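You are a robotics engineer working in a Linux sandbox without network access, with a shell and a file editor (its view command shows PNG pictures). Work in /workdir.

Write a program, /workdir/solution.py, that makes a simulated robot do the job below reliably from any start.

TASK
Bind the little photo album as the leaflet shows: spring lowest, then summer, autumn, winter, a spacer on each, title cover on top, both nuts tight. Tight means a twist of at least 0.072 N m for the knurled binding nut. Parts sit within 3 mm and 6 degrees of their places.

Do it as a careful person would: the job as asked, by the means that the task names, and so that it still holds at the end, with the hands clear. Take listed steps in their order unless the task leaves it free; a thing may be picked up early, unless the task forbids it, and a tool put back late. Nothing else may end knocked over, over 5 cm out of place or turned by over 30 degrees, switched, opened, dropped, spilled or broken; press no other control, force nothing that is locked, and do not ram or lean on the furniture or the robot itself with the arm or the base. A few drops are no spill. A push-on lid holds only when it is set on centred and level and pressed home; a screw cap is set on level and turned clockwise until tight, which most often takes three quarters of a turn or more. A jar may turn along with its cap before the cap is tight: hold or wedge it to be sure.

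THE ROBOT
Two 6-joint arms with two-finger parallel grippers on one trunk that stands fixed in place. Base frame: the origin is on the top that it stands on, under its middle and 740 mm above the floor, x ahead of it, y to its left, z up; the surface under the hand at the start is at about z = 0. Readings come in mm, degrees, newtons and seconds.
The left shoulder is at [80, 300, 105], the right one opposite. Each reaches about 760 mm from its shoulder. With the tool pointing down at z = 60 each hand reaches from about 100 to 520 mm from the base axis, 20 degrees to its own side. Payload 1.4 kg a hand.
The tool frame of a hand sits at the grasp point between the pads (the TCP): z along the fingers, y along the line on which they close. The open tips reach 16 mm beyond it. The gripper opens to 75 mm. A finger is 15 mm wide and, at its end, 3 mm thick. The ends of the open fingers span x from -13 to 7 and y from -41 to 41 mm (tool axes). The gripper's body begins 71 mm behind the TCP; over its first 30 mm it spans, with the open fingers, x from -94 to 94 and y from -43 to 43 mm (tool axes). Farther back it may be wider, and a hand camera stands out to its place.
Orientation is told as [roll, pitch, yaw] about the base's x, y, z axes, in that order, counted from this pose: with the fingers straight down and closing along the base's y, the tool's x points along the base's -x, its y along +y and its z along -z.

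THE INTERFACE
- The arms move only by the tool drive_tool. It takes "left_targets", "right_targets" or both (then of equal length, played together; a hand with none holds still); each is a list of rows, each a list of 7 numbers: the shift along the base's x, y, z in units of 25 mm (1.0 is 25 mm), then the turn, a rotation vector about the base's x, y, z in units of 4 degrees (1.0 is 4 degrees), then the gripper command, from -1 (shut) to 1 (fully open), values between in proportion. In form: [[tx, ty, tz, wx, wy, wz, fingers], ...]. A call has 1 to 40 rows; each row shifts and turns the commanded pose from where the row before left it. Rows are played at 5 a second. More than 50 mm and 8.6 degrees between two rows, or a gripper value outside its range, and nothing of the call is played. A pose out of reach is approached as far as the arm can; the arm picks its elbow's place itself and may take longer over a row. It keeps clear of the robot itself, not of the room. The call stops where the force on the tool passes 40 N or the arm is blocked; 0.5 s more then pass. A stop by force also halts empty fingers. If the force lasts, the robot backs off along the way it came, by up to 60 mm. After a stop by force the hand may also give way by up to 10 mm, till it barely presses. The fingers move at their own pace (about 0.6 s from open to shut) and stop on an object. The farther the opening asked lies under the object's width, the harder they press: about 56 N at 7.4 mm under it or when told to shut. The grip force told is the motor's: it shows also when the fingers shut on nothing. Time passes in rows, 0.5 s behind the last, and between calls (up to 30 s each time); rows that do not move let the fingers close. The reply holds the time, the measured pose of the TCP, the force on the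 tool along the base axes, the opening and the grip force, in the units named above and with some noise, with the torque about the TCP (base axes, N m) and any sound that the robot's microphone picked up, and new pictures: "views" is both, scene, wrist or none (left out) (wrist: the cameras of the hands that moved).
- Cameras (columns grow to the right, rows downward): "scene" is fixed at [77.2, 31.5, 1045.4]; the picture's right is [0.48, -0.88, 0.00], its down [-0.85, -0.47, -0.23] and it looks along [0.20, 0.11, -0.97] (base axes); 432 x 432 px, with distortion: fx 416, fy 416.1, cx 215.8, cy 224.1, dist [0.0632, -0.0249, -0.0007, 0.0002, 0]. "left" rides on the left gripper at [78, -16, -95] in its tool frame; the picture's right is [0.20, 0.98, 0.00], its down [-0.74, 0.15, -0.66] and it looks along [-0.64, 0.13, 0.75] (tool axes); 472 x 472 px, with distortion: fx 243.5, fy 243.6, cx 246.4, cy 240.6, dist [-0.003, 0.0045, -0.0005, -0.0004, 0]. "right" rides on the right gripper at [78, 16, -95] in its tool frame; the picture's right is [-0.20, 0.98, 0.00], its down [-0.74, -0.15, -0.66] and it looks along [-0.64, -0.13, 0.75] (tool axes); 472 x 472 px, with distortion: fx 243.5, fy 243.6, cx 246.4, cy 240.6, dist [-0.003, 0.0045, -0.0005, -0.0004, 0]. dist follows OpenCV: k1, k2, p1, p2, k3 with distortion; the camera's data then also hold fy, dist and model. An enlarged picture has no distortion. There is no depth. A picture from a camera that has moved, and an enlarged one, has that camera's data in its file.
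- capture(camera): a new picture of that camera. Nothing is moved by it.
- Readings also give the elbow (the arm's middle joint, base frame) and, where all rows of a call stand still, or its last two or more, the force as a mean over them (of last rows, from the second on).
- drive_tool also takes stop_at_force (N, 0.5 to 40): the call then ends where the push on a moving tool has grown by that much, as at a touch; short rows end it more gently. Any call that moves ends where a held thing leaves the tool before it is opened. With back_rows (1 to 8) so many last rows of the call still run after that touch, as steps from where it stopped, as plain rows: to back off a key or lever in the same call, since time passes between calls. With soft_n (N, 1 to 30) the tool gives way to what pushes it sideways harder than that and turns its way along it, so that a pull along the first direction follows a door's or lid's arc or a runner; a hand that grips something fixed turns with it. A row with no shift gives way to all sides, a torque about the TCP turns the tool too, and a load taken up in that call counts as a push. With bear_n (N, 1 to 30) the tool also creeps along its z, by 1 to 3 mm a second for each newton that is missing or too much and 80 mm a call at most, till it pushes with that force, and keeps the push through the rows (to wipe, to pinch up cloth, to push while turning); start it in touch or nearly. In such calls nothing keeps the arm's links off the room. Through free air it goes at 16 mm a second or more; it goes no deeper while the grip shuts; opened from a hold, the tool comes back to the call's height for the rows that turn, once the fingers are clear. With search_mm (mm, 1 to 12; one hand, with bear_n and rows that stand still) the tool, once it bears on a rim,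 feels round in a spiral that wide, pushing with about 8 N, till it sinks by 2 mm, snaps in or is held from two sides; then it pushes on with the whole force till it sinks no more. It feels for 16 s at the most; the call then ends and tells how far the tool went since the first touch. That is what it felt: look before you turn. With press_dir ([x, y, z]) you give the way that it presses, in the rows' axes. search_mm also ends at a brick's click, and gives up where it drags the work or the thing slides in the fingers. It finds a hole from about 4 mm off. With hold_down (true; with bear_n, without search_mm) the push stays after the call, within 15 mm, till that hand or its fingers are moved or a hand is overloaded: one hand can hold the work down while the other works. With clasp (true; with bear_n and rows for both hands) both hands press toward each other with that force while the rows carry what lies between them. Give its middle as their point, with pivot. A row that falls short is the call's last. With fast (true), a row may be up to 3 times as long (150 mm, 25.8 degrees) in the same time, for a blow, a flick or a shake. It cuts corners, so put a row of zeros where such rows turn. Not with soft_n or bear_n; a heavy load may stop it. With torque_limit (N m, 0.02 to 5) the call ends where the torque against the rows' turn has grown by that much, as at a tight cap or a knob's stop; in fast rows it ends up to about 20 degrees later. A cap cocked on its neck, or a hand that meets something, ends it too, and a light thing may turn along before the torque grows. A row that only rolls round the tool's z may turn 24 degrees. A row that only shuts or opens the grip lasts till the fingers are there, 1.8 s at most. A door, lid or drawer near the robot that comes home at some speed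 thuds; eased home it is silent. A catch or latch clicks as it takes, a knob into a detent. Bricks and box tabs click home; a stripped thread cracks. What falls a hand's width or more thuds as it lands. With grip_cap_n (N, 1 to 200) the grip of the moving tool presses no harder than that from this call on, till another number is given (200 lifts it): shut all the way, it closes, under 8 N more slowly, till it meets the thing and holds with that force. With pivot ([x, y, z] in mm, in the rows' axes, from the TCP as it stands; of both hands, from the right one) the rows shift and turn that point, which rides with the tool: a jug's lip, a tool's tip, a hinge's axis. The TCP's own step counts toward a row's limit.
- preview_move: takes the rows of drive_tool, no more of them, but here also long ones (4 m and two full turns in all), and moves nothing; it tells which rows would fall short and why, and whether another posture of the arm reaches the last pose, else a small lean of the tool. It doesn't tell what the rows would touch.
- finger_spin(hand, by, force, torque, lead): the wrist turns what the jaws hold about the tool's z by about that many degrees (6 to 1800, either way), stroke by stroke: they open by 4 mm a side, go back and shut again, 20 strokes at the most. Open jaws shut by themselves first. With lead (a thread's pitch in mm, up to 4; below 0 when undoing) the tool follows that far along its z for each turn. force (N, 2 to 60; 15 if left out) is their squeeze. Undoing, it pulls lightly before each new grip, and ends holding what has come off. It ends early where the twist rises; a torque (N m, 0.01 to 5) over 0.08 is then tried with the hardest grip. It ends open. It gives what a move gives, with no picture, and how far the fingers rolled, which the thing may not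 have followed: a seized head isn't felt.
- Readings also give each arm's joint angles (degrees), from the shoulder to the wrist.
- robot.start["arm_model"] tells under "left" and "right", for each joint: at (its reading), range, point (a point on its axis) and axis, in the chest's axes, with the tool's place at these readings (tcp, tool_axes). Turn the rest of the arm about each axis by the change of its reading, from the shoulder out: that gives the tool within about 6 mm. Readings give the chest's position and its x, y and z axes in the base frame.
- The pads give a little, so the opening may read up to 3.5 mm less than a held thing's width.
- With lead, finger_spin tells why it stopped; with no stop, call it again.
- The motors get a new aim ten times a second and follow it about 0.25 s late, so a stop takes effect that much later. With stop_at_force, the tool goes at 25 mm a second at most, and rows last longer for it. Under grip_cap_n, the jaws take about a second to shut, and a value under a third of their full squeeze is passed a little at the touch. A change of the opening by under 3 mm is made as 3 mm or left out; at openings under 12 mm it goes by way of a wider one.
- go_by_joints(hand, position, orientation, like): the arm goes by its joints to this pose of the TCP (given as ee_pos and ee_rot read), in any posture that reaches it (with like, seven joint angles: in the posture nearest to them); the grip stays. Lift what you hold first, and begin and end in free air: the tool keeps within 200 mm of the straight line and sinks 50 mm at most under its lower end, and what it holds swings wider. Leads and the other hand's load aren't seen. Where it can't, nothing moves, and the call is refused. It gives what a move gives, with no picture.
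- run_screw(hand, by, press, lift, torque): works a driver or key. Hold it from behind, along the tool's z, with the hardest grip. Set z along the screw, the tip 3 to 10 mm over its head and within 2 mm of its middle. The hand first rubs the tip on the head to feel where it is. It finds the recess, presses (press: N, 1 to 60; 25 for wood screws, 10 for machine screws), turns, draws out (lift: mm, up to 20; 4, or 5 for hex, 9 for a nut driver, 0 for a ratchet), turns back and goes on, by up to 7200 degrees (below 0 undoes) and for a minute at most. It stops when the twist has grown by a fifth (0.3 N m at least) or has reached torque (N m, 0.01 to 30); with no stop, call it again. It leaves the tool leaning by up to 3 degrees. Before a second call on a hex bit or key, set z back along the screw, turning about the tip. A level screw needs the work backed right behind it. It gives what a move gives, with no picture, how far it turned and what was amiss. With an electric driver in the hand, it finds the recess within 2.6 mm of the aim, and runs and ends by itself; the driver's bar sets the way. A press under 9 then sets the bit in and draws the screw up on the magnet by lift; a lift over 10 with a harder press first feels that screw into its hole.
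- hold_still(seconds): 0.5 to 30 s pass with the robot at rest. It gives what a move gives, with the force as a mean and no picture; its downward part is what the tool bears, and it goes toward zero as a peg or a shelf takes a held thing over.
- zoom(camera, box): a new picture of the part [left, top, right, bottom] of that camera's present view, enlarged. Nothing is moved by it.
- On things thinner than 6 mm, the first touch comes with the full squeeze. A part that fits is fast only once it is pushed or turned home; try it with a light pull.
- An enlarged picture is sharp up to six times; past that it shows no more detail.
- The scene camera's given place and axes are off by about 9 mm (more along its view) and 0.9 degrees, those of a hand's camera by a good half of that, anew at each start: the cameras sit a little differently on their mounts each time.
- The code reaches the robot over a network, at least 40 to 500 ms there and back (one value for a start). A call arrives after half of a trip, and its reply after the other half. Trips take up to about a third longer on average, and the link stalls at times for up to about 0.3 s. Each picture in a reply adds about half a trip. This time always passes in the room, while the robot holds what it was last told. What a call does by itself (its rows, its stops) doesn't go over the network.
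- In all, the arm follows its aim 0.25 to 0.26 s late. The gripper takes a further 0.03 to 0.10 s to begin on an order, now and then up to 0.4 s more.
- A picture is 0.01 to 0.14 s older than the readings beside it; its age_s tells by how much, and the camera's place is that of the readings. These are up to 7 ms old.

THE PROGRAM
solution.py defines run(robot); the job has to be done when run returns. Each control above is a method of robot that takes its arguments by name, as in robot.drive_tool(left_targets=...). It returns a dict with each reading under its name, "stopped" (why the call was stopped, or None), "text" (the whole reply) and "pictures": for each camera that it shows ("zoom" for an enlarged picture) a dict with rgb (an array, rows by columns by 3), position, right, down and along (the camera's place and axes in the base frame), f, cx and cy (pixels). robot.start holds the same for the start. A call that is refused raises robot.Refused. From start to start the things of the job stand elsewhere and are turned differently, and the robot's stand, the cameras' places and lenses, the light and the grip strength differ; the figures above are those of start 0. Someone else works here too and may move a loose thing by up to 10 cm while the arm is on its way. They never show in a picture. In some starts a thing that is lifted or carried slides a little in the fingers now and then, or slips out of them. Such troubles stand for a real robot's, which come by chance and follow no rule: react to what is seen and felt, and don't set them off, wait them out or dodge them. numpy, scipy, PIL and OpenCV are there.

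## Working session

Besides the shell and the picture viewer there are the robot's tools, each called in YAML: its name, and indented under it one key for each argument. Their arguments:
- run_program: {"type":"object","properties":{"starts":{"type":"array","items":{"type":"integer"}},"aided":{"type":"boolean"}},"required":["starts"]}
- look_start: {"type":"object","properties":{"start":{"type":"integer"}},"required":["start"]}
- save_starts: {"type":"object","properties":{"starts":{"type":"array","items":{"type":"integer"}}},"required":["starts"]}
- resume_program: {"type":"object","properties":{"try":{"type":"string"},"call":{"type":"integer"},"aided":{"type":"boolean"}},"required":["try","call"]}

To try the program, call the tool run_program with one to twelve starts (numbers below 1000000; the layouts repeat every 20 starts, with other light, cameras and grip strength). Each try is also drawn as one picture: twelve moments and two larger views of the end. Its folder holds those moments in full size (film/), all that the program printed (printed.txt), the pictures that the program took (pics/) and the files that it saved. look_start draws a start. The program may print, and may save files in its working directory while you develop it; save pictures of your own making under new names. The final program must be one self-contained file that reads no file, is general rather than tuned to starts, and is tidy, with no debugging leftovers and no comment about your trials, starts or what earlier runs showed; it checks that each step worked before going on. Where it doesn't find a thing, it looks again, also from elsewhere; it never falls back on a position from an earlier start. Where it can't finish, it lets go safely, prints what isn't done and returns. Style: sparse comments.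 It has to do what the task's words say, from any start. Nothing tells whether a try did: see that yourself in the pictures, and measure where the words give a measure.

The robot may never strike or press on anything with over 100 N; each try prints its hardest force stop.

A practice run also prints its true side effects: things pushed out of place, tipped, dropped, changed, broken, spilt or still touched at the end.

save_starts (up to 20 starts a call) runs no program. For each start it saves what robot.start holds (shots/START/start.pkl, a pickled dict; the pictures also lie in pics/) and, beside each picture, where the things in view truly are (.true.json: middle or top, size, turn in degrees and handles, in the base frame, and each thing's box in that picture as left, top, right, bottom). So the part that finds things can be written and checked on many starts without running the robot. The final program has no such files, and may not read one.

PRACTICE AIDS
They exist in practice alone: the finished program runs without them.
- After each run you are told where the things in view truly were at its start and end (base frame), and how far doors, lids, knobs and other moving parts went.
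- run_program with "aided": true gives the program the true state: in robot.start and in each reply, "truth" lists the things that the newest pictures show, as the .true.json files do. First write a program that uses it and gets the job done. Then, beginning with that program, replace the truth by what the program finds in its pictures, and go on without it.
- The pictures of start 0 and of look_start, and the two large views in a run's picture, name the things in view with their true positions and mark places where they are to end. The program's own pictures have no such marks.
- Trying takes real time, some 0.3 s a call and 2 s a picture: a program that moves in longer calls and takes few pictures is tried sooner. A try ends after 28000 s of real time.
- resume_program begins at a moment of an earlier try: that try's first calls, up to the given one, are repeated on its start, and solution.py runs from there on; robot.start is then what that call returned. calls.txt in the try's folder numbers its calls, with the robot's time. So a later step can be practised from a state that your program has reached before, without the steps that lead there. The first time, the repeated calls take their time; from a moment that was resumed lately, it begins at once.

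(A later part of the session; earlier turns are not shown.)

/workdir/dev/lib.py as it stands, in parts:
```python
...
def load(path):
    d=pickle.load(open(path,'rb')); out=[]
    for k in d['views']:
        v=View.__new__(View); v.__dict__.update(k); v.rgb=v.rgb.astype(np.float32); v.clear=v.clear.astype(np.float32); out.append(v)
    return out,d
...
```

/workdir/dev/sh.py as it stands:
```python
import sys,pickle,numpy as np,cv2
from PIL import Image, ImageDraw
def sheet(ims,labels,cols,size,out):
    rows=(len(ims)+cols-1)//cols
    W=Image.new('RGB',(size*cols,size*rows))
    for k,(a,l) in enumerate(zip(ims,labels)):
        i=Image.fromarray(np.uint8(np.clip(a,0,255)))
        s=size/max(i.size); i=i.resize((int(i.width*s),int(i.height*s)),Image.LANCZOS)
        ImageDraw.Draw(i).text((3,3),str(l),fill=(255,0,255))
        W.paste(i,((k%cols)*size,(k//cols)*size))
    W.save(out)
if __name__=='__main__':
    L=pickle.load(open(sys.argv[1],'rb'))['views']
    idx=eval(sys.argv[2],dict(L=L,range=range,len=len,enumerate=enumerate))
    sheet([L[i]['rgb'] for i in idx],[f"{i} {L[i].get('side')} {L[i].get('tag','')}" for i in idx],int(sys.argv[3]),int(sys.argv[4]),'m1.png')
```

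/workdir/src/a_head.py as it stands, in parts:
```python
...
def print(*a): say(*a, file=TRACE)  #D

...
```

```bash
cd /workdir && cat src/g_cell.py src/e_nuts.py
```

```text
SAFE_Z = 80.0


class Cell:
    """Both arms at the table: getting about, calibrating and finding things."""

    def __init__(self, robot):
        self.arms = [Arm(robot, "left"), Arm(robot, "right")]
        self.jig, self.top, self.busy, self.surveyed = None, None, None, []
        self.known, self.nutted, self.not_nuts = {kind: [] for kind in [*TINTS, "nut"]}, 0, []

    def clearance(self, arm, q):
        """The hand's distance from its arm's foot, the table, the album, the leaflet and the walls."""
        balls = arm.bulk(q)
        foot = np.interp(balls[:4, 2], (130, 180), (70, 38)) + balls[:4, 3]
        least = (np.linalg.norm(balls[:4, :2] - arm.base[:2], axis=1) - foot).min()
        for jig in [level((300, y, 0), 0) for y in (-110, 250)] if self.jig is None else [self.jig]:
            x, y, z = apply(inv(jig), balls[:, :3]).T
            side = np.abs(y + 63)
            album = np.max([np.abs(x) - 30, side - 78, z - 46], 0)
            leaflet = np.maximum((205 + 0.55 * z - x) * 0.87, side - 215)
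            walls = (635 - x - side) * 0.7
            least = min(least, (np.min([z - 15, album, leaflet, walls], 0) - balls[:, 3]).min())
        return least

    def ease(self, arm, tools):
        """The least margin to the joints' limits at and above these poses; below zero if one is barred."""
        least = 99.0
        for tool in tools + [up(tool, SAFE_Z + 5 - tool[2, 3]) for tool in tools]:
            q, margin = arm.solve(tool)
            if margin < 0 or self.clearance(arm, q) < 3:
                return -1.0
            least = min(least, margin)
        return least

    def vantages(self, arm, point, distance, swings=(0, 45, -45, 90, -90), slant=0):
        found = []
        for swing, lean in itertools.product(swings, (-10, 5, 20, 35, 50)):
            R = hand(arm.azimuth(point) + swing, lean)
            camera = frame(R=R) @ inv(arm.tips)
            ray = camera[:3, :3] @ unit([0, -0.42, 1])
            tool = frame(point - distance * ray - camera[:3, 3], R)
            if tool[2, 3] < 65 or np.linalg.norm(tool[:2, 3] - arm.base[:2]) < 150:
                continue
            q, margin = arm.solve(tool)
            if margin > 4 and self.clearance(arm, q) > 15:
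                found.append((abs(np.degrees(np.arccos(-ray[2])) - slant) + 0.08 * abs(swing), tool))
        return [tool for _, tool in sorted(found, key=lambda f: f[0])]

    def rise(self, arm, height=SAFE_Z):
        at = arm.tool()
        while at[2, 3] < height - 6 and arm.solve(up(at, height - at[2, 3]), arm.q)[1] < 0:
            height -= 8
        if at[2, 3] < height - 6:
            arm.move(up(at, height - at[2, 3]), 14)

    def cross(self, arm, goal):
        """Goes to a pose in free air, drawing the arm in first if the straight way is tight."""
        gaps = [self.clearance(arm, q) for q in arm.route(goal)]
        stops = [goal]
        if min(gaps) < min(gaps[0], gaps[-1], 3) - 4:
            print("   detour", np.round(gaps))  #D
            stops = [self.drawn_in(arm, arm.azimuth(pose[:3, 3])) for pose in (arm.tool(), goal)] + stops
        for stop in stops:
            if not arm.move(stop, 20):
                raise Lost(arm.tool())

    def drawn_in(self, arm, azimuth):
        return frame(arm.base + turn((0, 0, azimuth)) @ [210, 0, 150], hand(azimuth, 15))

    def travel(self, arm, goal):
        """Up, across and down, with the other arm out of the way."""
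        if self.busy not in (None, arm):
            self.park(self.busy)
        self.busy, at = arm, arm.tool()
        if np.linalg.norm((goal - at)[:2, 3]) > 20 or np.linalg.norm(turn_of(goal @ inv(at))) > 12:
            self.rise(arm)
            self.cross(arm, up(goal, max(0, SAFE_Z - goal[2, 3])))
        if apart(arm.tool(), goal) > (3 if goal[2, 3] < SAFE_Z else 15):
            arm.move(goal, 12)

    def park(self, arm):
        for azimuth in np.sign(arm.base[1]) * np.array([60, 45, 30, 15, 0, -10]):
            pose = self.drawn_in(arm, azimuth)
            q, margin = arm.solve(pose)
            if margin > 2 and self.clearance(arm, q) > 30:
                break
        self.rise(arm)
        if apart(arm.tool(), pose) > 30:
            self.cross(arm, pose)
        self.busy = None if self.busy is arm else self.busy

    def let_go(self, arm, near):
        """Puts what the hand holds back where it was taken, opens and rises; tells where to look for it."""
        try:
            if arm.load and apart(arm.tool(), arm.source) > 8:
                self.travel(arm, up(arm.source, 10))
                arm.settle(up(arm.source, 0.5), 1.5)
                near = arm.source[:3, 3]
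        except Lost as lost:
            near = lost.near
        arm.fingers(min(OPEN, arm.read("grip_width") + 14))
        self.rise(arm)
        arm.fingers(OPEN)
        return near

    def sight(self, arm, view, search=False):
        """Adds the camera's true pose, as the jig tells it, to the arm's calibration."""
        seen = find_jig(view) if search else fit_jig(view, self.jig, (14, 8, 5, 3, 2, 1.5))
        print("sight", view.n, arm.side, getattr(view, "info", None), None if seen is None or self.jig is None else six_of(inv(self.jig) @ seen))  #D
        if seen is None:
            return False
        if self.jig is None:
            self.jig = level(seen[:3, 3] * [1, 1, 0], yaw_of(seen))
        arm.sightings.append((view.q, self.jig @ inv(seen) @ view.pose))
        arm.calibrate()
        return True

    def calibrate(self, arm):
        side = np.sign(arm.base[1])
        rows = (-63, -63 + side * 70, -63 + side * 140)
        spots = [np.array([320, side * y, 0]) for y in (80, 250, -80)]
        if self.jig is not None:
            spots = [apply(self.jig, (20, y, 0)) for y in rows] + spots
        for spot in spots:
            poses = self.vantages(arm, spot, 330)
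            if poses:
                self.travel(arm, poses[0])
                if self.sight(arm, arm.look(), True):
                    break
        else:
            raise Failed("the jig was not found")
        self.park(self.arms[arm is self.arms[0]])
        close = []
        for swing, distance, x in ((0, 230, 50), (50, 260, -10), (90, 210, 20), (-50, 260, 60), (-90, 210, 0),
                                   (0, 300, 10)):
            for y in rows:
                poses = self.vantages(arm, apply(self.jig, (x, y, 0)), distance, (swing,))
                if poses:
                    self.travel(arm, poses[0])
                    self.sight(arm, arm.look())
                    close.append(arm.look(arm.tool()[:3, 3], 2))
                    break
        if len(arm.sightings) < 3 or not arm.measure_tips(close):
            raise Failed(f"the {arm.side} arm could not be calibrated")

    def note(self, kind, pose):
        self.forget(kind, pose)
        self.known[kind].append(pose)

    def forget(self, kind, pose):
        self.known[kind] = [p for p in self.known[kind] if kind in ("spacer", "nut") and apart(p, pose) > 12]

    def scan(self, view, kind, centre, half, z):
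        """Parts of this kind that lie round the centre with their top near z, but not on the stack."""
        found = []
        for score, guess in spot_parts(view, kind, np.r_[centre[:2], z], half):
            pose, share = fit_part(view, kind, guess, np.array([3, 3, 4, 1.5, 1.5, 4]))
            stacked = np.linalg.norm((pose - self.jig)[:2, 3]) < 15 and pose[2, 3] < POST_Z - 2
            if share > (0.82 if kind == "spacer" else 0.72) and not stacked:
                print("   found", kind, view.n, six_of(inv(self.jig) @ pose), round(float(score), 2), view.info)  #D
                if all(apart(pose, other) > 12 for other in found):
                    found.append(pose)
                if kind != "spacer":
                    break
        return found

    def scan_nuts(self, view):
        """Rough places of what may be loose nuts."""
        def over_album(middle):
            x, y, _ = apply(inv(self.jig), middle)
            return abs(x) < HALF_WIDTH + 2 and abs(y + 63) < PAGE_LENGTH / 2 + 2

        for k, post in enumerate(POSTS):
            r, top = (11, 54) if k < self.nutted else (4, POST_Z)
            view.hide(apply(self.jig, post + np.array(list(itertools.product((-r, r), (-r, r), (30, top))))))
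        found = [frame(middle) for z in (12, 41) for middle in spot_nuts(view, z) if over_album(middle) == (z > 30)]
        print("   nuts", view.n, [(inv(self.jig) @ nut)[:3, 3].round() for nut in found])  #D
        return [nut for nut in found if (inv(self.jig) @ nut)[0, 3] < 235
                and all(apart(nut, other) > 12 for other in self.not_nuts)]

    def approach(self, spot, distances, skip=0, slant=0):
        """Brings a hand's camera to one of the best vantages of a spot and gives that arm."""
        arms = sorted(self.arms, key=lambda arm: np.linalg.norm(spot - arm.base) - 60 * (arm is self.busy))
        for arm, distance in itertools.product(arms, distances):
            poses = self.vantages(arm, spot, distance, slant=slant)
            if poses:
                self.travel(arm, poses[skip % len(poses)])
                return arm
        return None

    def survey(self, spot, kinds, sought, skip):
        """Looks at a spot on the table and notes what lies round it; the sought thing may lie at any height."""
        arm = self.approach(spot, (300, 260, 340), skip)
        view = arm and arm.look()
        for kind in kinds if arm else ():
            for z in (REST_Z, MAT_Z, 0, 28, 40) if kind == sought else (REST_Z,):
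                found = self.scan_nuts(view) if kind == "nut" else self.scan(view, kind, spot, 200, z + THICK[kind])
                for pose in found:
                    self.note(kind, pose)
                if found or kind == "nut":
                    break

    def locate(self, kind, wanted, near=None):
        """Where a thing of this kind lies; looks about till one is seen."""
        spots = [(60, -63), (20, -340), (20, 220), (-60, -300), (110, -340), (-60, 220), (120, 220),
                 (-90, -63), (20, -200), (20, 90), (20, -460), (20, 340)]
        spots = [apply(self.jig, (x, y, 0)) for x, y in spots]
        if near is not None:
            self.known[kind] = []
            spots = [near * [1, 1, 0]] * 2 + sorted(spots, key=lambda spot: np.linalg.norm(spot - near))
        else:
            spots.sort(key=lambda spot: sum(np.linalg.norm(spot - s) < 1 for s in self.surveyed))
        for spot in spots * 2:
            if self.known[kind]:
                return min(self.known[kind], key=lambda pose: apart(pose, self.jig if near is None else frame(near)))
            visits = sum(np.linalg.norm(spot - s) < 1 for s in self.surveyed)
            self.surveyed.append(spot)
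            self.survey(spot, [k for k in wanted if k in ("spacer", "nut") or not self.known[k]],
                        kind if near is not None or visits else None, 2 * visits)
        raise Failed(f"no {kind} was found")
# A nut's frame lies at its middle with z along the bore; on a lying nut, x points down.
STANDING = np.array([5, 5, 4, 1, 1, 0.1])
LYING = np.array([4, 5, 5, 15, 1, 0.1])
FACE = 2


def is_brass(rgb, limit=-0.72):
    red, blue = np.moveaxis(tint(rgb), -1, 0)
    return (blue < limit) & (red > 0.02) & (red < 0.55)


def is_glare(rgb):
    return rgb[..., :2].min(-1) > 215


def stands(nut):
    return abs(nut[2, 2]) > 0.7


def nut_outline(view, pose):
    """The silhouette, the bore's mouth and the rest of the near face's rim."""
    eye, o = apply(inv(pose), view.pose[:3, 3]), Outline()
    toward, half = np.arctan2(eye[1], eye[0]), np.arccos(min(1, NUT_R / np.hypot(*eye[:2])))
    near, angles = np.copysign(NUT_H / 2, eye[2]), np.linspace(-np.pi, np.pi, 40, endpoint=False) + 0.08
    radial = np.c_[np.cos(toward + angles), np.sin(toward + angles), 0 * angles]
    front, along = np.abs(angles) < half - 0.15, np.cross([0, 0, 1], radial)
    facing = (abs(eye[2]) - NUT_H / 2) / np.linalg.norm(eye)
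    rims = [(RIM, front, -near, -1), (FACE, front, near, -1), (RIM, np.abs(angles) > half + 0.15, near, 1)]
    for kind, part, z, sign in rims if facing > 0.15 else [(RIM, front, -near, -1), (RIM, front, near, 1)]:
        out = radial[part] * (facing > 0.15) + [0, 0, sign * np.sign(near)]
        o.add(kind, FACE_R * radial[part] + [0, 0, z], along[part], out)
    for angle in (toward + half, toward - half) if facing < 0.95 else ():
        out = np.array([np.cos(angle), np.sin(angle), 0])
        o.line(RIM, NUT_R * out - [0, 0, 5], NUT_R * out + [0, 0, 5], out, 1.2)
    if facing > 0.3:
        o.circle(HOLE, (0, 0, near), BORE_R, -1, 20)
    return o


def trace_nut(view, pose, prior, slack, reach_mm):
    scale, near = view.f[0] / apart(view.pose, pose), max(1, round(view.zoom) / 2)
    for reach in np.geomspace(max(reach_mm * scale, 1.5 * near), 1.5 * near, 4):
        o = nut_outline(view, pose)
        points, uv, normal, _, along = o.project(view, pose)
        t, rgb, free = profiles(view, uv, normal, reach, 0.15 * along)
        logs, brass = np.log(rgb + 12), is_brass(rgb, -0.55) | is_glare(rgb)
        step = ahead(logs, -near) - ahead(logs, near)
        score = np.minimum(np.linalg.norm(step, axis=2), 0.5) * (1 - 0.2 * np.abs(t) / reach)
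        leaves = np.where(ahead(is_brass(rgb), near + 1.5), 0.3, 1)
        score *= np.choose(o.kind[:, None], [leaves, np.where(step[..., 0] > 0, 1, 0.6), 1])
        mirrors = (points[:, 2] != points[-1, 2]) & (o.kind == HOLE).any() & (reach < 0.9 * scale)
        blue, bore = is_blue(rgb), (tint(rgb)[..., 1] < -0.55) & (o.kind == HOLE)[:, None]
        dull = ahead(~blue & ~is_wood(rgb * [1, 1, 1.6]), -near - 0.5) & ahead(blue | bore, near + 0.5)
        score *= np.maximum(ahead(brass, -near - 0.5), 0.8 * (mirrors[:, None] | dull))
        score *= ahead(free, -near - 1) & ahead(free, near + 1)
        offset, best = peaks(t, score, np.linalg.norm(ahead(rgb, -near) - ahead(rgb, near), axis=2))
        rows, at = np.arange(len(uv)), np.searchsorted(t, offset)
        glow = near * np.sign(rgb[rows, at - 4].sum(1) - rgb[rows, at + 4].sum(1))
        ok, marks, noise = best > 0.08, uv + offset[:, None] * normal, max(reach / 2.5, 0.4 * near)
        if ok.sum() < 15:
            return prior, 0.0
        pose, error = adjust(view, pose, points[ok], marks[ok], normal[ok], noise, prior, slack, glow[ok])
    good = np.zeros(len(ok))
    good[ok] = np.exp(-(error / (1.2 * noise + 0.05 * scale)) ** 4)
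    view.pmarks, view.bad = marks[good > 0.5], marks[ok & (good <= 0.5)]  #D
    shown = free[:, PAD - 4:4 - PAD].all(1)
    view.info = [(round(float(good[o.kind == k].sum())), int((shown & (o.kind == k)).sum())) for k in range(3)]  #D
    weight = np.choose(o.kind, [1, 1.5, 0.7])
    return pose, float((good * weight).sum() / max((shown * weight).sum(), 0.5 * weight.sum()))


def fit_nut(view, guess, slack, error_mm=3.0):
    """A nut's pose near the guess, and the share of its edges that fit there."""
    starts = [np.zeros(3)] + [0.8 * error_mm * sign * axis for axis in view.pose[:3, :2].T for sign in (1, -1)]
    best = guess, -1.0
    for start in starts:
        fit = trace_nut(view, frame(start) @ guess, guess, slack, min(error_mm, 2.5))
        if fit[1] > best[1]:
            best, kept = fit, dict(view.__dict__)  #D
            best = fit
        if best[1] > 0.75:
            break
    view.__dict__.update(kept)  #D
    view.calls = getattr(view, "calls", []) + [("nut", guess, slack, error_mm, None, best)]  #D
    return best


def spot_nuts(view, z, glaring=False):
    """Rough middles, taken to be at that height, of the brass blobs that have a nut's size."""
    rgb = cv2.GaussianBlur(view.rgb, (0, 0), 0.5 * view.zoom)
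    mask = np.uint8((is_brass(rgb) | is_glare(rgb) & glaring) & (view.clear > 0))
    mask = cv2.morphologyEx(mask, cv2.MORPH_OPEN, np.ones((int(2.4 * view.zoom),) * 2, np.uint8))
    _, _, stats, middles = cv2.connectedComponentsWithStats(mask)
    found = []
    for (_, _, width, height, area), middle in zip(stats[1:], middles[1:]):
        ray = view.ray(middle)
        distance = (view.pose[2, 3] - z) / max(-ray[2], 0.01)
        scale = view.f[0] / distance / (ray @ view.pose[:3, 2]) ** 1.5
        if -ray[2] > 0.4 and 35 < area / scale ** 2 < 520 and max(width, height) / scale < 42:
            found.append(view.pose[:3, 3] + distance * ray)
    return found


def spot_near(view, rough, within):
    """The blob nearest to a rough place, or None."""
    for glaring in (False, True):
        middles = [m for m in spot_nuts(view, rough[2, 3], glaring) if np.linalg.norm(m - rough[:3, 3]) < within]
        if middles:
            return min(middles, key=lambda m: np.linalg.norm(m - rough[:3, 3]))
    return None


def pose_nut(view, middle):
    """The best of all ways that a nut may stand or lie at a rough middle."""
    ray, fits = unit(middle - view.pose[:3, 3]), []
    table, mat = (middle + ray * (z + 6.5 - middle[2]) / ray[2] for z in (0, MAT_Z))
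    ring = view.pixels(np.array([apply(level(mat, yaw), (14, 0, -6.5)) for yaw in range(0, 360, 10)]))[None]
    blue = is_blue(view.at(ring)).mean()
    places = [middle] if middle[2] > 25 else [mat] if blue > 0.55 else [table] if blue < 0.1 else [table, mat]
    for place in places:
        guesses = [(frame(place), STANDING)]
        guesses += [(frame(place, turn((0, 0, yaw)) @ turn((0, 90, 0))), LYING) for yaw in range(0, 180, 20)]
        fits += [(*trace_nut(view, guess, guess, slack, 3.0), slack, place) for guess, slack in guesses]
        fits.append((*fit_nut(view, guesses[0][0], STANDING, 4), STANDING, place))
    view.alt = [round(blue, 2)] + [(round(f[1], 2), round(float(yaw_of(f[0])) % 180) if not stands(f[0]) else "S") for f in sorted(fits, key=lambda f: -f[1])]  #D
    pose, _, slack, place = max(fits, key=lambda fit: fit[1])
    pose, share = fit_nut(view, pose, slack, 1.5)
    if len(places) == 1:
        error = pose[2, 3] - place[2]
        pose = frame(ray / ray[2] * (np.clip(error, -2, 2) - error)) @ pose
    return pose, share
```

```bash
cd /workdir && cat runs/028_start5/trace.txt | cut -c1-200 | tail -n +121; cat runs/028_start5/printed.txt | tail -30; tail -70 runs/028_start5/calls.txt | cut -c1-170
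```

```text
Traceback (most recent call last):
  File "solution.py", line 1629, in run
    nut, z = b.on_thread(arm, post, 42)
    ^^^^^^
TypeError: cannot unpack non-iterable NoneType object
470 788.0 s zoom
471 790.3 s drive_tool
472 791.6 s drive_tool
473 793.0 s drive_tool
474 794.3 s drive_tool
475 796.3 s drive_tool
476 799.1 s drive_tool
477 801.4 s drive_tool
478 806.6 s drive_tool
479 808.0 s drive_tool
480 808.2 s zoom
481 811.4 s drive_tool
482 811.6 s zoom
483 814.2 s drive_tool
484 815.5 s drive_tool
485 816.9 s drive_tool
486 817.1 s zoom
487 819.4 s drive_tool
488 820.8 s drive_tool
489 822.1 s drive_tool
490 822.4 s zoom
491 824.8 s drive_tool
492 827.4 s drive_tool
493 827.6 s zoom
494 828.0 s capture
495 828.3 s zoom
496 830.8 s drive_tool
497 837.0 s drive_tool
498 839.0 s drive_tool
499 839.3 s zoom
500 839.6 s capture
501 841.3 s drive_tool
502 842.7 s drive_tool
503 844.0 s drive_tool
504 845.4 s drive_tool
505 845.6 s zoom
506 846.0 s capture
507 847.5 s drive_tool
508 848.8 s drive_tool
509 850.1 s drive_tool
510 851.5 s drive_tool
511 851.7 s zoom
512 852.1 s capture
513 854.0 s drive_tool
514 855.8 s drive_tool
515 857.6 s drive_tool
516 859.3 s drive_tool
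517 859.5 s capture
518 861.4 s drive_tool
519 863.1 s drive_tool
520 865.0 s drive_tool
521 866.8 s drive_tool
522 867.0 s capture
523 868.9 s drive_tool
524 870.6 s drive_tool
525 872.4 s drive_tool
526 874.1 s drive_tool
527 874.3 s capture
528 876.2 s drive_tool
529 876.4 s zoom
530 876.8 s capture
531 877.1 s capture
532 888.2 s drive_tool
533 889.4 s drive_tool
534 891.0 s drive_tool
535 898.4 s drive_tool
536 898.6 s capture
537 899.0 s zoom
538 899.4 s zoom
539 899.8 s zoom
```

```bash
cd /workdir && grep -n -v "settle\|in hand\|   jig" runs/027_start5/trace.txt | cut -c1-170 | sed -n 1,110p; cat runs/027_start5/printed.txt | tail
```

```text
1:TRUE [('title ', [302.0, -98.0, 33.0], -90.0, 0), ('knurle', [245.0, -438.0, 6.0], 2.0, 90), ('knurle', [209.0, -393.0, 6.0], 87.0, 90), ('back c', [302.0, -99.0, 26.0]
2:STATE 427
3:   detour [110. 111. 112. 114. 115. 117. 118. 119. 121. 122. 124. 125. 126. 121. 112. 102.  93.  84.  75.  67.  59.  52.  45.  38.  31.  24.  18.  12.   7.   1.  -3.  -
4:   8.  15.  24.  33.  42.]
5:   nuts 0 [array([ -59., -404.,   12.]), array([ -95., -363.,   12.]), array([ -95., -355.,   12.])]
6:LOST nut [ 189.22 -419.22   12.  ]
7:   nuts 3 [array([ -61., -404.,   12.]), array([-116., -267.,   12.])]
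8:inspect 4 [(50, 52), (0, 0), (18, 18)] [ -58.37 -404.02    7.86] 0.97 [np.float64(0.25), (0.97, 90), (0.97, 90), (0.96, 90)]
9:plan nut right 44 59 -90 30 [ 0.87 -0.   -0.49  2.61  0.   -3.97] False True 26
10:   nut 5 [(27, 53), (10, 20), (16, 18)] [ 1.52 -2.36 -1.83] 0.56
15:   nut 6 [(24, 52), (11, 20), (12, 16)] [-0.65 -0.74  0.34] 91.3 0.53
16:   grip error [  2.     0.87 -14.47] [ 0.11  0.01 -0.03]
21:   nut 7 [(25, 52), (9, 20), (15, 16)] [0.1  1.72 0.9 ] 91.7 0.53
22:   grip error [-0.56  0.55  1.25] [-0.11 -0.1   0.22]
27:   nut 8 [(26, 52), (10, 20), (14, 16)] [ 0.56  0.59 -0.15] 91.9 0.55
28:   grip error [0.21 0.29 0.84] [-0.17 -0.02  0.12]
29:   width 12.5 11.2
36:inspect 11 [(37, 52), (20, 20), (16, 16)] [  73.53 -167.37   13.93] 0.84 [np.float64(1.0), (0.83, 'S'), (0.83, 'S'), (0.41, 97)]
37:plan nut right 1 1 -3 0 [ 0.  -0.  -1.   0.   0.  -2.5] True True 0
38:   nut 12 [(41, 54), (20, 20), (14, 18)] [-0.55 -1.18  0.54] 0.84
42:   nut 13 [(42, 54), (20, 20), (13, 18)] [-0.12 -0.03  0.23] 0.1 0.84
43:   grip error [  0.07   0.81 -14.18] [-0.13  0.47  0.14]
47:   nut 14 [(38, 54), (20, 20), (17, 18)] [ 0.48  0.06 -0.28] 0.1 0.83
48:   grip error [ 0.47 -0.35 -0.41] [ 0.01 -0.08  0.15]
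49:   width 13.1 14.2
53:   aim [ 1.85 -0.02 60.72] [ 0.8  0.  -0.2] 0.2
62:   aim [ 0.72 -0.36 48.21] [ 1.2  0.6 -0.8] 0.3
67:   aim [ 0.66 -0.33 49.07] [0.7 1.7 0.7] 0.2
76:   aim [ 1.39 -0.52 51.  ] [0.1 1.1 0.3] 0.4
82:   aim [ 0.36 -0.64 49.42] [0.1 0.4 0.4] 0.4
91:   aim [ 0.24  0.5  48.9 ] [-1.6 -1.7 -0.1] 0.1
92:      bear 2.0 [315.98 -68.01  46.83] [-0.2 -0.3 -0.1]
93:      bear 3.4 [316.15 -68.44  45.74] [-0.3 -0.2  2. ]
94:      bear 4.8 [316.05 -68.74  44.64] [-0.6  0.5  1.8]
95:      bear 3.5 [315.96 -68.64  40.83] [-0.4 -0.3  1. ]
96:      bear 3.4 [315.85 -68.49  38.23] [0.8 1.2 2.5]
97:      bear 5.8 [315.85 -68.49  38.13] [0.6 0.8 2.8]
98:      bear 8.2 [315.83 -68.4   38.02] [0.1 1.  3.6]
99:      bear 10.5 [315.92 -68.51  37.82] [0.6 2.1 6.2]
102:   aim [ 0.02  0.81 39.5 ] [0.6 2.1 6.2] 0.1
103:   seat [ 2.4  -2.43 45.  ] 10.472694700754772
106:   aim [ 0.6   1.15 50.66] [-2.1 -2.5 -1.5] 0.3
115:   aim [-0.23  0.02 42.91] [ 0.  -0.9 -0.8] 0.6
124:   aim [-1.16  0.96 44.92] [ 1.1  1.5 -0.8] 0.5
133:   aim [-0.51  1.71 47.22] [-0.6 -2.6  0.1] 0.4
142:   aim [-0.9   1.17 44.27] [ 0.  -1.  -0.6] 0.4
151:   aim [-0.84  1.31 46.33] [-1.  -2.6 -0.4] 0.8
160:   aim [-0.76  1.18 46.24] [ 0.9 -1.2  1. ] 0.6
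169:   aim [-0.91  1.22 42.12] [-0.4 -2.2 -1. ] 0.7
176:      bear 2.4 [313.16 -64.94  43.6 ] [ 0.  -0.3  0.2]
177:      bear 3.8 [313.17 -64.84  42.5 ] [ 0.5 -1.1  1.8]
178:      bear 3.2 [313.03 -64.71  39.39] [ 0.5 -1.   1.7]
179:      bear 5.5 [313.14 -64.61  39.19] [-0.4 -1.4  1. ]
180:      bear 6.7 [313.16 -64.8   37.89] [0.4 0.  2.4]
181:      bear 9.1 [313.16 -64.8   37.79] [1.8 0.4 4.1]
184:   aim [-0.9   1.27 39.77] [1.8 0.4 4.1] 0.6
185:   seat [ 1.32 -1.76 45.  ] 9.085902270772266
188:   aim [-0.97  7.15 48.  ] [-0.2 -0.8 -0.5] 1.1
198:   aim [-1.57  8.14 46.47] [-1.   1.   0.7] 0.6
207:   aim [-0.15  8.18 46.46] [-1.2  3.9  4. ] 1.3
217:   aim [ 0.25  8.24 46.31] [-1.3  5.9  4.6] 0.8
220:      blocked [-0.2  9.1  5.7]
223:   aim [ 0.22  8.4  46.02] [-0.2  9.1  5.7] 1.2
225:      blocked [-0.2  9.1  5.7]
228:   aim [ 0.28  8.32 46.12] [-0.2  9.1  5.7] 1.2
230:      blocked [-0.2  9.1  5.7]
233:   aim [ 0.3   8.3  46.17] [-0.2  9.1  5.7] 1.1
235:      blocked [-0.2  9.1  5.7]
238:   aim [ 0.23  8.41 46.  ] [-0.2  9.1  5.7] 1.1
240:      blocked [-0.2  9.1  5.7]
241:      bear 0.9 [316.45 -77.12  42.11] [-0.1  6.8  5.8]
242:      bear 3.2 [316.54 -77.23  41.92] [-0.7  7.4  7.3]
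243:      bear 5.5 [316.47 -77.24  41.72] [0.  8.9 8.5]
244:      bear 7.9 [316.49 -77.22  41.61] [ 0.1  9.  10.9]
247:   aim [ 0.02 -1.3  43.99] [ 0.1  9.  10.9] 1.1
248:   seat [ 0.44 -1.89 45.  ] 7.852837837007755
253:LOST at post [310.37 -98.38  42.38]
259:LOST at post [315.56 -68.43  64.59]
263:LOST at post [316.68 -69.42  64.79]
267:LOST at post [316.58 -68.1   65.02]
271:LOST at post [316.23 -69.88  64.97]
  File "<frozen runpy>", line 203, in _run_module_as_main
  File "<frozen runpy>", line 88, in _run_code
  File "solution.py", line 1609, in run
    b.fasten(post)
    ~~~~~~~~^^^^^^
  File "solution.py", line 1563, in fasten
    raise Failed("a nut could not be put on")
<run_path>.Failed: a nut could not be put on
```

```bash
cd /workdir && python3 -c "
import json,glob
for s in (0,2,5,8,14):
    t=json.load(open(glob.glob(f'shots/{s}/pics/*scene*.true.json')[0]))
    t=t['things'] if isinstance(t,dict) else t
    for x in t:
        if 'nut' in x['name'] or s==5: print(s,{k:v for k,v in x.items() if k!='box'})
" | cut -c1-260; cat dev/mk.py; ls runs | tail -15
```

```text
0 {'name': 'knurled binding nut', 'centre': [232.0, -114.0, 15.0], 'size': [14.0, 14.0, 12.0], 'yaw': 55.0, 'tilt': 0, 'foot_top_z': [9.0, 21.0]}
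0 {'name': 'knurled binding nut', 'centre': [218.0, -219.0, 15.0], 'size': [14.0, 14.0, 12.0], 'yaw': 35.0, 'tilt': 0, 'foot_top_z': [9.0, 21.0]}
2 {'name': 'knurled binding nut', 'centre': [288.0, -513.0, 6.0], 'size': [14.0, 14.0, 12.0], 'yaw': -5.0, 'tilt': 90, 'foot_top_z': [-3.0, 16.0]}
2 {'name': 'knurled binding nut', 'centre': [257.0, -469.0, 15.0], 'size': [14.0, 14.0, 12.0], 'yaw': -58.0, 'tilt': 0, 'foot_top_z': [9.0, 21.0]}
5 {'name': 'green album page', 'centre': [342.0, -344.0, 20.0], 'size': [150.0, 56.0, 5.0], 'yaw': -90.0, 'tilt': 0, 'foot_top_z': [17.0, 22.0]}
5 {'name': 'spacer strip', 'centre': [417.0, -12.0, 19.0], 'size': [24.0, 56.0, 3.0], 'yaw': -90.0, 'tilt': 0, 'foot_top_z': [17.0, 20.0]}
5 {'name': 'yellow album page', 'centre': [450.0, 185.0, 20.0], 'size': [150.0, 56.0, 5.0], 'yaw': -93.0, 'tilt': 0, 'foot_top_z': [17.0, 22.0]}
5 {'name': 'spacer strip', 'centre': [417.0, -70.0, 19.0], 'size': [24.0, 56.0, 3.0], 'yaw': -90.0, 'tilt': 0, 'foot_top_z': [17.0, 20.0]}
5 {'name': 'orange album page', 'centre': [429.0, -344.0, 20.0], 'size': [150.0, 56.0, 5.0], 'yaw': -90.0, 'tilt': 0, 'foot_top_z': [17.0, 22.0]}
5 {'name': 'spacer strip', 'centre': [417.0, -128.0, 19.0], 'size': [24.0, 56.0, 3.0], 'yaw': -90.0, 'tilt': 0, 'foot_top_z': [17.0, 20.0]}
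5 {'name': 'blue album page', 'centre': [363.0, 190.0, 20.0], 'size': [150.0, 56.0, 5.0], 'yaw': -93.0, 'tilt': 0, 'foot_top_z': [17.0, 22.0]}
5 {'name': 'spacer strip', 'centre': [417.0, -186.0, 19.0], 'size': [24.0, 56.0, 3.0], 'yaw': -90.0, 'tilt': 0, 'foot_top_z': [17.0, 20.0]}
5 {'name': 'title cover', 'centre': [277.0, 195.0, 19.0], 'size': [150.0, 56.0, 3.0], 'yaw': -93.0, 'tilt': 0, 'foot_top_z': [17.0, 20.0]}
5 {'name': 'knurled binding nut', 'centre': [209.0, -393.0, 6.0], 'size': [14.0, 14.0, 12.0], 'yaw': 87.0, 'tilt': 90, 'foot_top_z': [-3.0, 16.0]}
5 {'name': 'blue craft board', 'centre': [363.0, 190.0, 9.0], 'size': [170.0, 244.0, 17.0], 'yaw': -93.0, 'tilt': 0, 'foot_top_z': [0.0, 17.0]}
5 {'name': 'blue craft board', 'centre': [342.0, -344.0, 9.0], 'size': [170.0, 244.0, 17.0], 'yaw': -90.0, 'tilt': 0, 'foot_top_z': [0.0, 17.0]}
5 {'name': 'blue craft board', 'centre': [342.0, -99.0, 9.0], 'size': [250.0, 240.0, 17.0], 'yaw': -90.0, 'tilt': 0, 'foot_top_z': [0.0, 17.0]}
5 {'name': 'back cover', 'centre': [302.0, -99.0, 26.0], 'size': [150.0, 56.0, 33.0], 'yaw': -90.0, 'tilt': 0, 'foot_top_z': [9.0, 42.0]}
5 {'name': 'leaflet', 'centre': [607.0, -99.0, 133.0], 'size': [420.0, 193.0, 265.0], 'yaw': -90.0, 'tilt': 0, 'foot_top_z': [0.0, 265.0]}
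8 {'name': 'knurled binding nut', 'centre': [277.0, -144.0, 15.0], 'size': [14.0, 14.0, 12.0], 'yaw': -23.0, 'tilt': 0, 'foot_top_z': [9.0, 21.0]}
8 {'name': 'knurled binding nut', 'centre': [208.0, 12.0, 6.0], 'size': [14.0, 14.0, 12.0], 'yaw': 87.0, 'tilt': 90, 'foot_top_z': [-3.0, 16.0]}
14 {'name': 'knurled binding nut', 'centre': [466.0, -508.0, 6.0], 'size': [14.0, 14.0, 12.0], 'yaw': -36.0, 'tilt': 0, 'foot_top_z': [0.0, 12.0]}
14 {'name': 'knurled binding nut', 'centre': [309.0, -512.0, 7.0], 'size': [14.0, 14.0, 12.0], 'yaw': -2.0, 'tilt': 90, 'foot_top_z': [-3.0, 16.0]}
from lib import *
V,d=load(sys.argv[1]); idx=eval(sys.argv[2]); size=int(sys.argv[4]); ims=[]
box=eval(sys.argv[5]) if len(sys.argv)>5 else (0,0,472,472)
for i in idx:
    v=V[i]; im=255*(v.rgb/255)**.8; im=im*(0.75+0.25*v.clear[...,None]); s=size/(box[2]-box[0])
    im=cv2.resize(im[box[1]:box[3],box[0]:box[2]],None,fx=s,fy=s,interpolation=cv2.INTER_CUBIC)
    for name,c in (('marks',(0,255,0)),('pmarks',(0,255,255)),('bad',(255,0,0))):
        for m in getattr(v,name,[]): cv2.circle(im,tuple(int(a) for a in (m+.5-box[:2])*s),1,c,-1)
    ims.append(im)
sheet(ims,idx,int(sys.argv[3]),size,'m1.png')
015_start9
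016_start5
016_start8
017_start8
018_start8
019_start8
020_start8
021_start8
022_start8
023_start5
024_start5
025_start5
026_start5
027_start5
028_start5
```

```bash
cd /workdir/dev && cat lib.py | head -40; python3 - <<'E'
from lib import *
for r in ('028_start5','021_start8','022_start8','027_start5'):
    try:
        V,d=load(f'../runs/{r}/log.pkl')
        print(r,[(v.n,round(v.zoom,1)) for v in V if v.zoom>3.5][:40])
    except Exception as e: print(r,e)
E
```

```text
import sys,os,pickle,json,glob,numpy as np,cv2
sys.path.insert(0,'/workdir/dev')
from sh import sheet
SRC=sorted(f for f in glob.glob('/workdir/src/[a-i]_*.py'))
__name__="lib"
for f in SRC: exec(compile(open(f).read(),f,'exec'),globals())
def load(path):
    d=pickle.load(open(path,'rb')); out=[]
    for k in d['views']:
        v=View.__new__(View); v.__dict__.update(k); v.rgb=v.rgb.astype(np.float32); v.clear=v.clear.astype(np.float32); out.append(v)
    return out,d
NAMES={'green album page':'spring','yellow album page':'summer','orange album page':'autumn','blue album page':'winter','title cover':'title','spacer strip':'spacer','knurled binding nut':'nut'}
def truth(start,jig):
    things=json.load(open(f'/workdir/shots/{start%20}/pics/000_scene.true.json'))['things']
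    c=[t for t in things if t['name']=='back cover'][0]['centre']
    W=jig@inv(level((c[0],c[1]+63,0),0)); out=[]
    for t in things:
        n=NAMES.get(t['name'])
        if n is None: continue
        if n=='nut': out.append((n,W@level(t['centre'],t['yaw']),t)); continue
        T=level((*t['centre'][:2],20),t['yaw']+90)
        if n=='spacer': T=level((*t['centre'][:2],20),t['yaw']+90)
        else: T=T@frame((0,63,0))
        out.append((n,W@T,t))
    return out
COLS=[(255,0,0),(0,160,0),(0,0,255),(255,140,0),(160,0,200),(0,170,170),(0,0,0),(120,120,120)]
def plot(Y,size=400):
    Y=np.array(Y,float); Y=Y.reshape(len(Y),-1); im=np.full((size,size,3),255,np.uint8); lo,hi=Y.min(),Y.max()
    for j in range(Y.shape[1]):
        p=np.c_[np.linspace(10,size-10,len(Y)),size-15-(Y[:,j]-lo)/(hi-lo+1e-9)*(size-30)].astype(np.int32)
        cv2.polylines(im,[p],False,COLS[j%8],1,cv2.LINE_AA)
        for a in p: cv2.circle(im,tuple(a),1,COLS[j%8],-1)
    cv2.putText(im,f'{hi:.2f}',(size-70,14),0,.45,(0,0,0)); cv2.putText(im,f'{lo:.2f}',(size-70,size-3),0,.45,(0,0,0))
    return im
print=say
028_start5 [(10, np.float64(4.0)), (11, np.float64(4.0)), (16, np.float64(4.0)), (17, np.float64(6.0)), (18, np.float64(4.0)), (20, np.float64(4.0)), (22, np.float64(4.0)), (24, np.float64(4.0))]
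021_start8 []
022_start8 []
027_start5 [(9, np.float64(4.0)), (10, np.float64(4.0)), (15, np.float64(4.0)), (16, np.float64(4.0)), (18, np.float64(4.0)), (20, np.float64(4.0)), (22, np.float64(4.0)), (24, np.float64(4.0)), (26, np.float64(4.0)), (28, np.float64(4.0)), (30, np.float64(4.0)), (32, np.float64(4.0)), (34, np.float64(4.0)), (36, np.float64(4.0)), (38, np.float64(4.0)), (40, np.float64(4.0)), (42, np.float64(4.0)), (44, np.float64(4.0)), (46, np.float64(4.0)), (48, np.float64(4.0)), (50, np.float64(4.0)), (52, np.float64(4.0)), (54, np.float64(4.0)), (56, np.float64(4.0)), (58, np.float64(4.0)), (60, np.float64(4.0)), (62, np.float64(4.0)), (64, np.float64(4.0)), (66, np.float64(4.0))]
```

```bash
cd /workdir/dev && python3 - <<'E'
from lib import *
ims=[];lab=[]
V,d=load('../runs/028_start5/log.pkl')
for i in (4,10,12,15,17,22,24,27):
    ims.append(cv2.resize(255*(V[i].rgb/255)**.8,(400,400))); lab.append(f'28:{i}')
for r in ('020_start8','021_start8','022_start8'):
    V,d=load(f'../runs/{r}/log.pkl')
    print(r,[(v.n,float(round(v.zoom,1))) for v in V][:40])
sheet(ims,lab,4,400,'m1.png')
E
```

```text
020_start8 [(0, 1.0), (1, 3.0), (2, 1.0), (3, 3.0), (4, 1.0), (5, 3.0), (6, 1.0), (7, 3.0), (8, 1.0), (9, 3.0)]
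021_start8 [(0, 1.0), (1, 3.0), (2, 1.0), (3, 3.0), (4, 1.0), (5, 3.0), (6, 1.0), (7, 3.0), (8, 1.0), (9, 3.0), (10, 1.0), (11, 3.0), (12, 1.0), (13, 3.0), (14, 1.0), (15, 3.0), (16, 1.0), (17, 3.0), (18, 1.0), (19, 3.0), (20, 1.0), (21, 3.0), (22, 1.0), (23, 3.0), (24, 1.0), (25, 3.0), (26, 1.0), (27, 3.0), (28, 1.0), (29, 3.0), (30, 1.0), (31, 3.0)]
022_start8 [(0, 1.0), (1, 3.0), (2, 1.0), (3, 3.0), (4, 1.0), (5, 3.0), (6, 1.0), (7, 3.0), (8, 1.0), (9, 3.0), (10, 1.0), (11, 3.0), (12, 1.0), (13, 3.0), (14, 1.0), (15, 3.0), (16, 1.0), (17, 3.0), (18, 1.0), (19, 3.0), (20, 1.0), (21, 3.0)]
```

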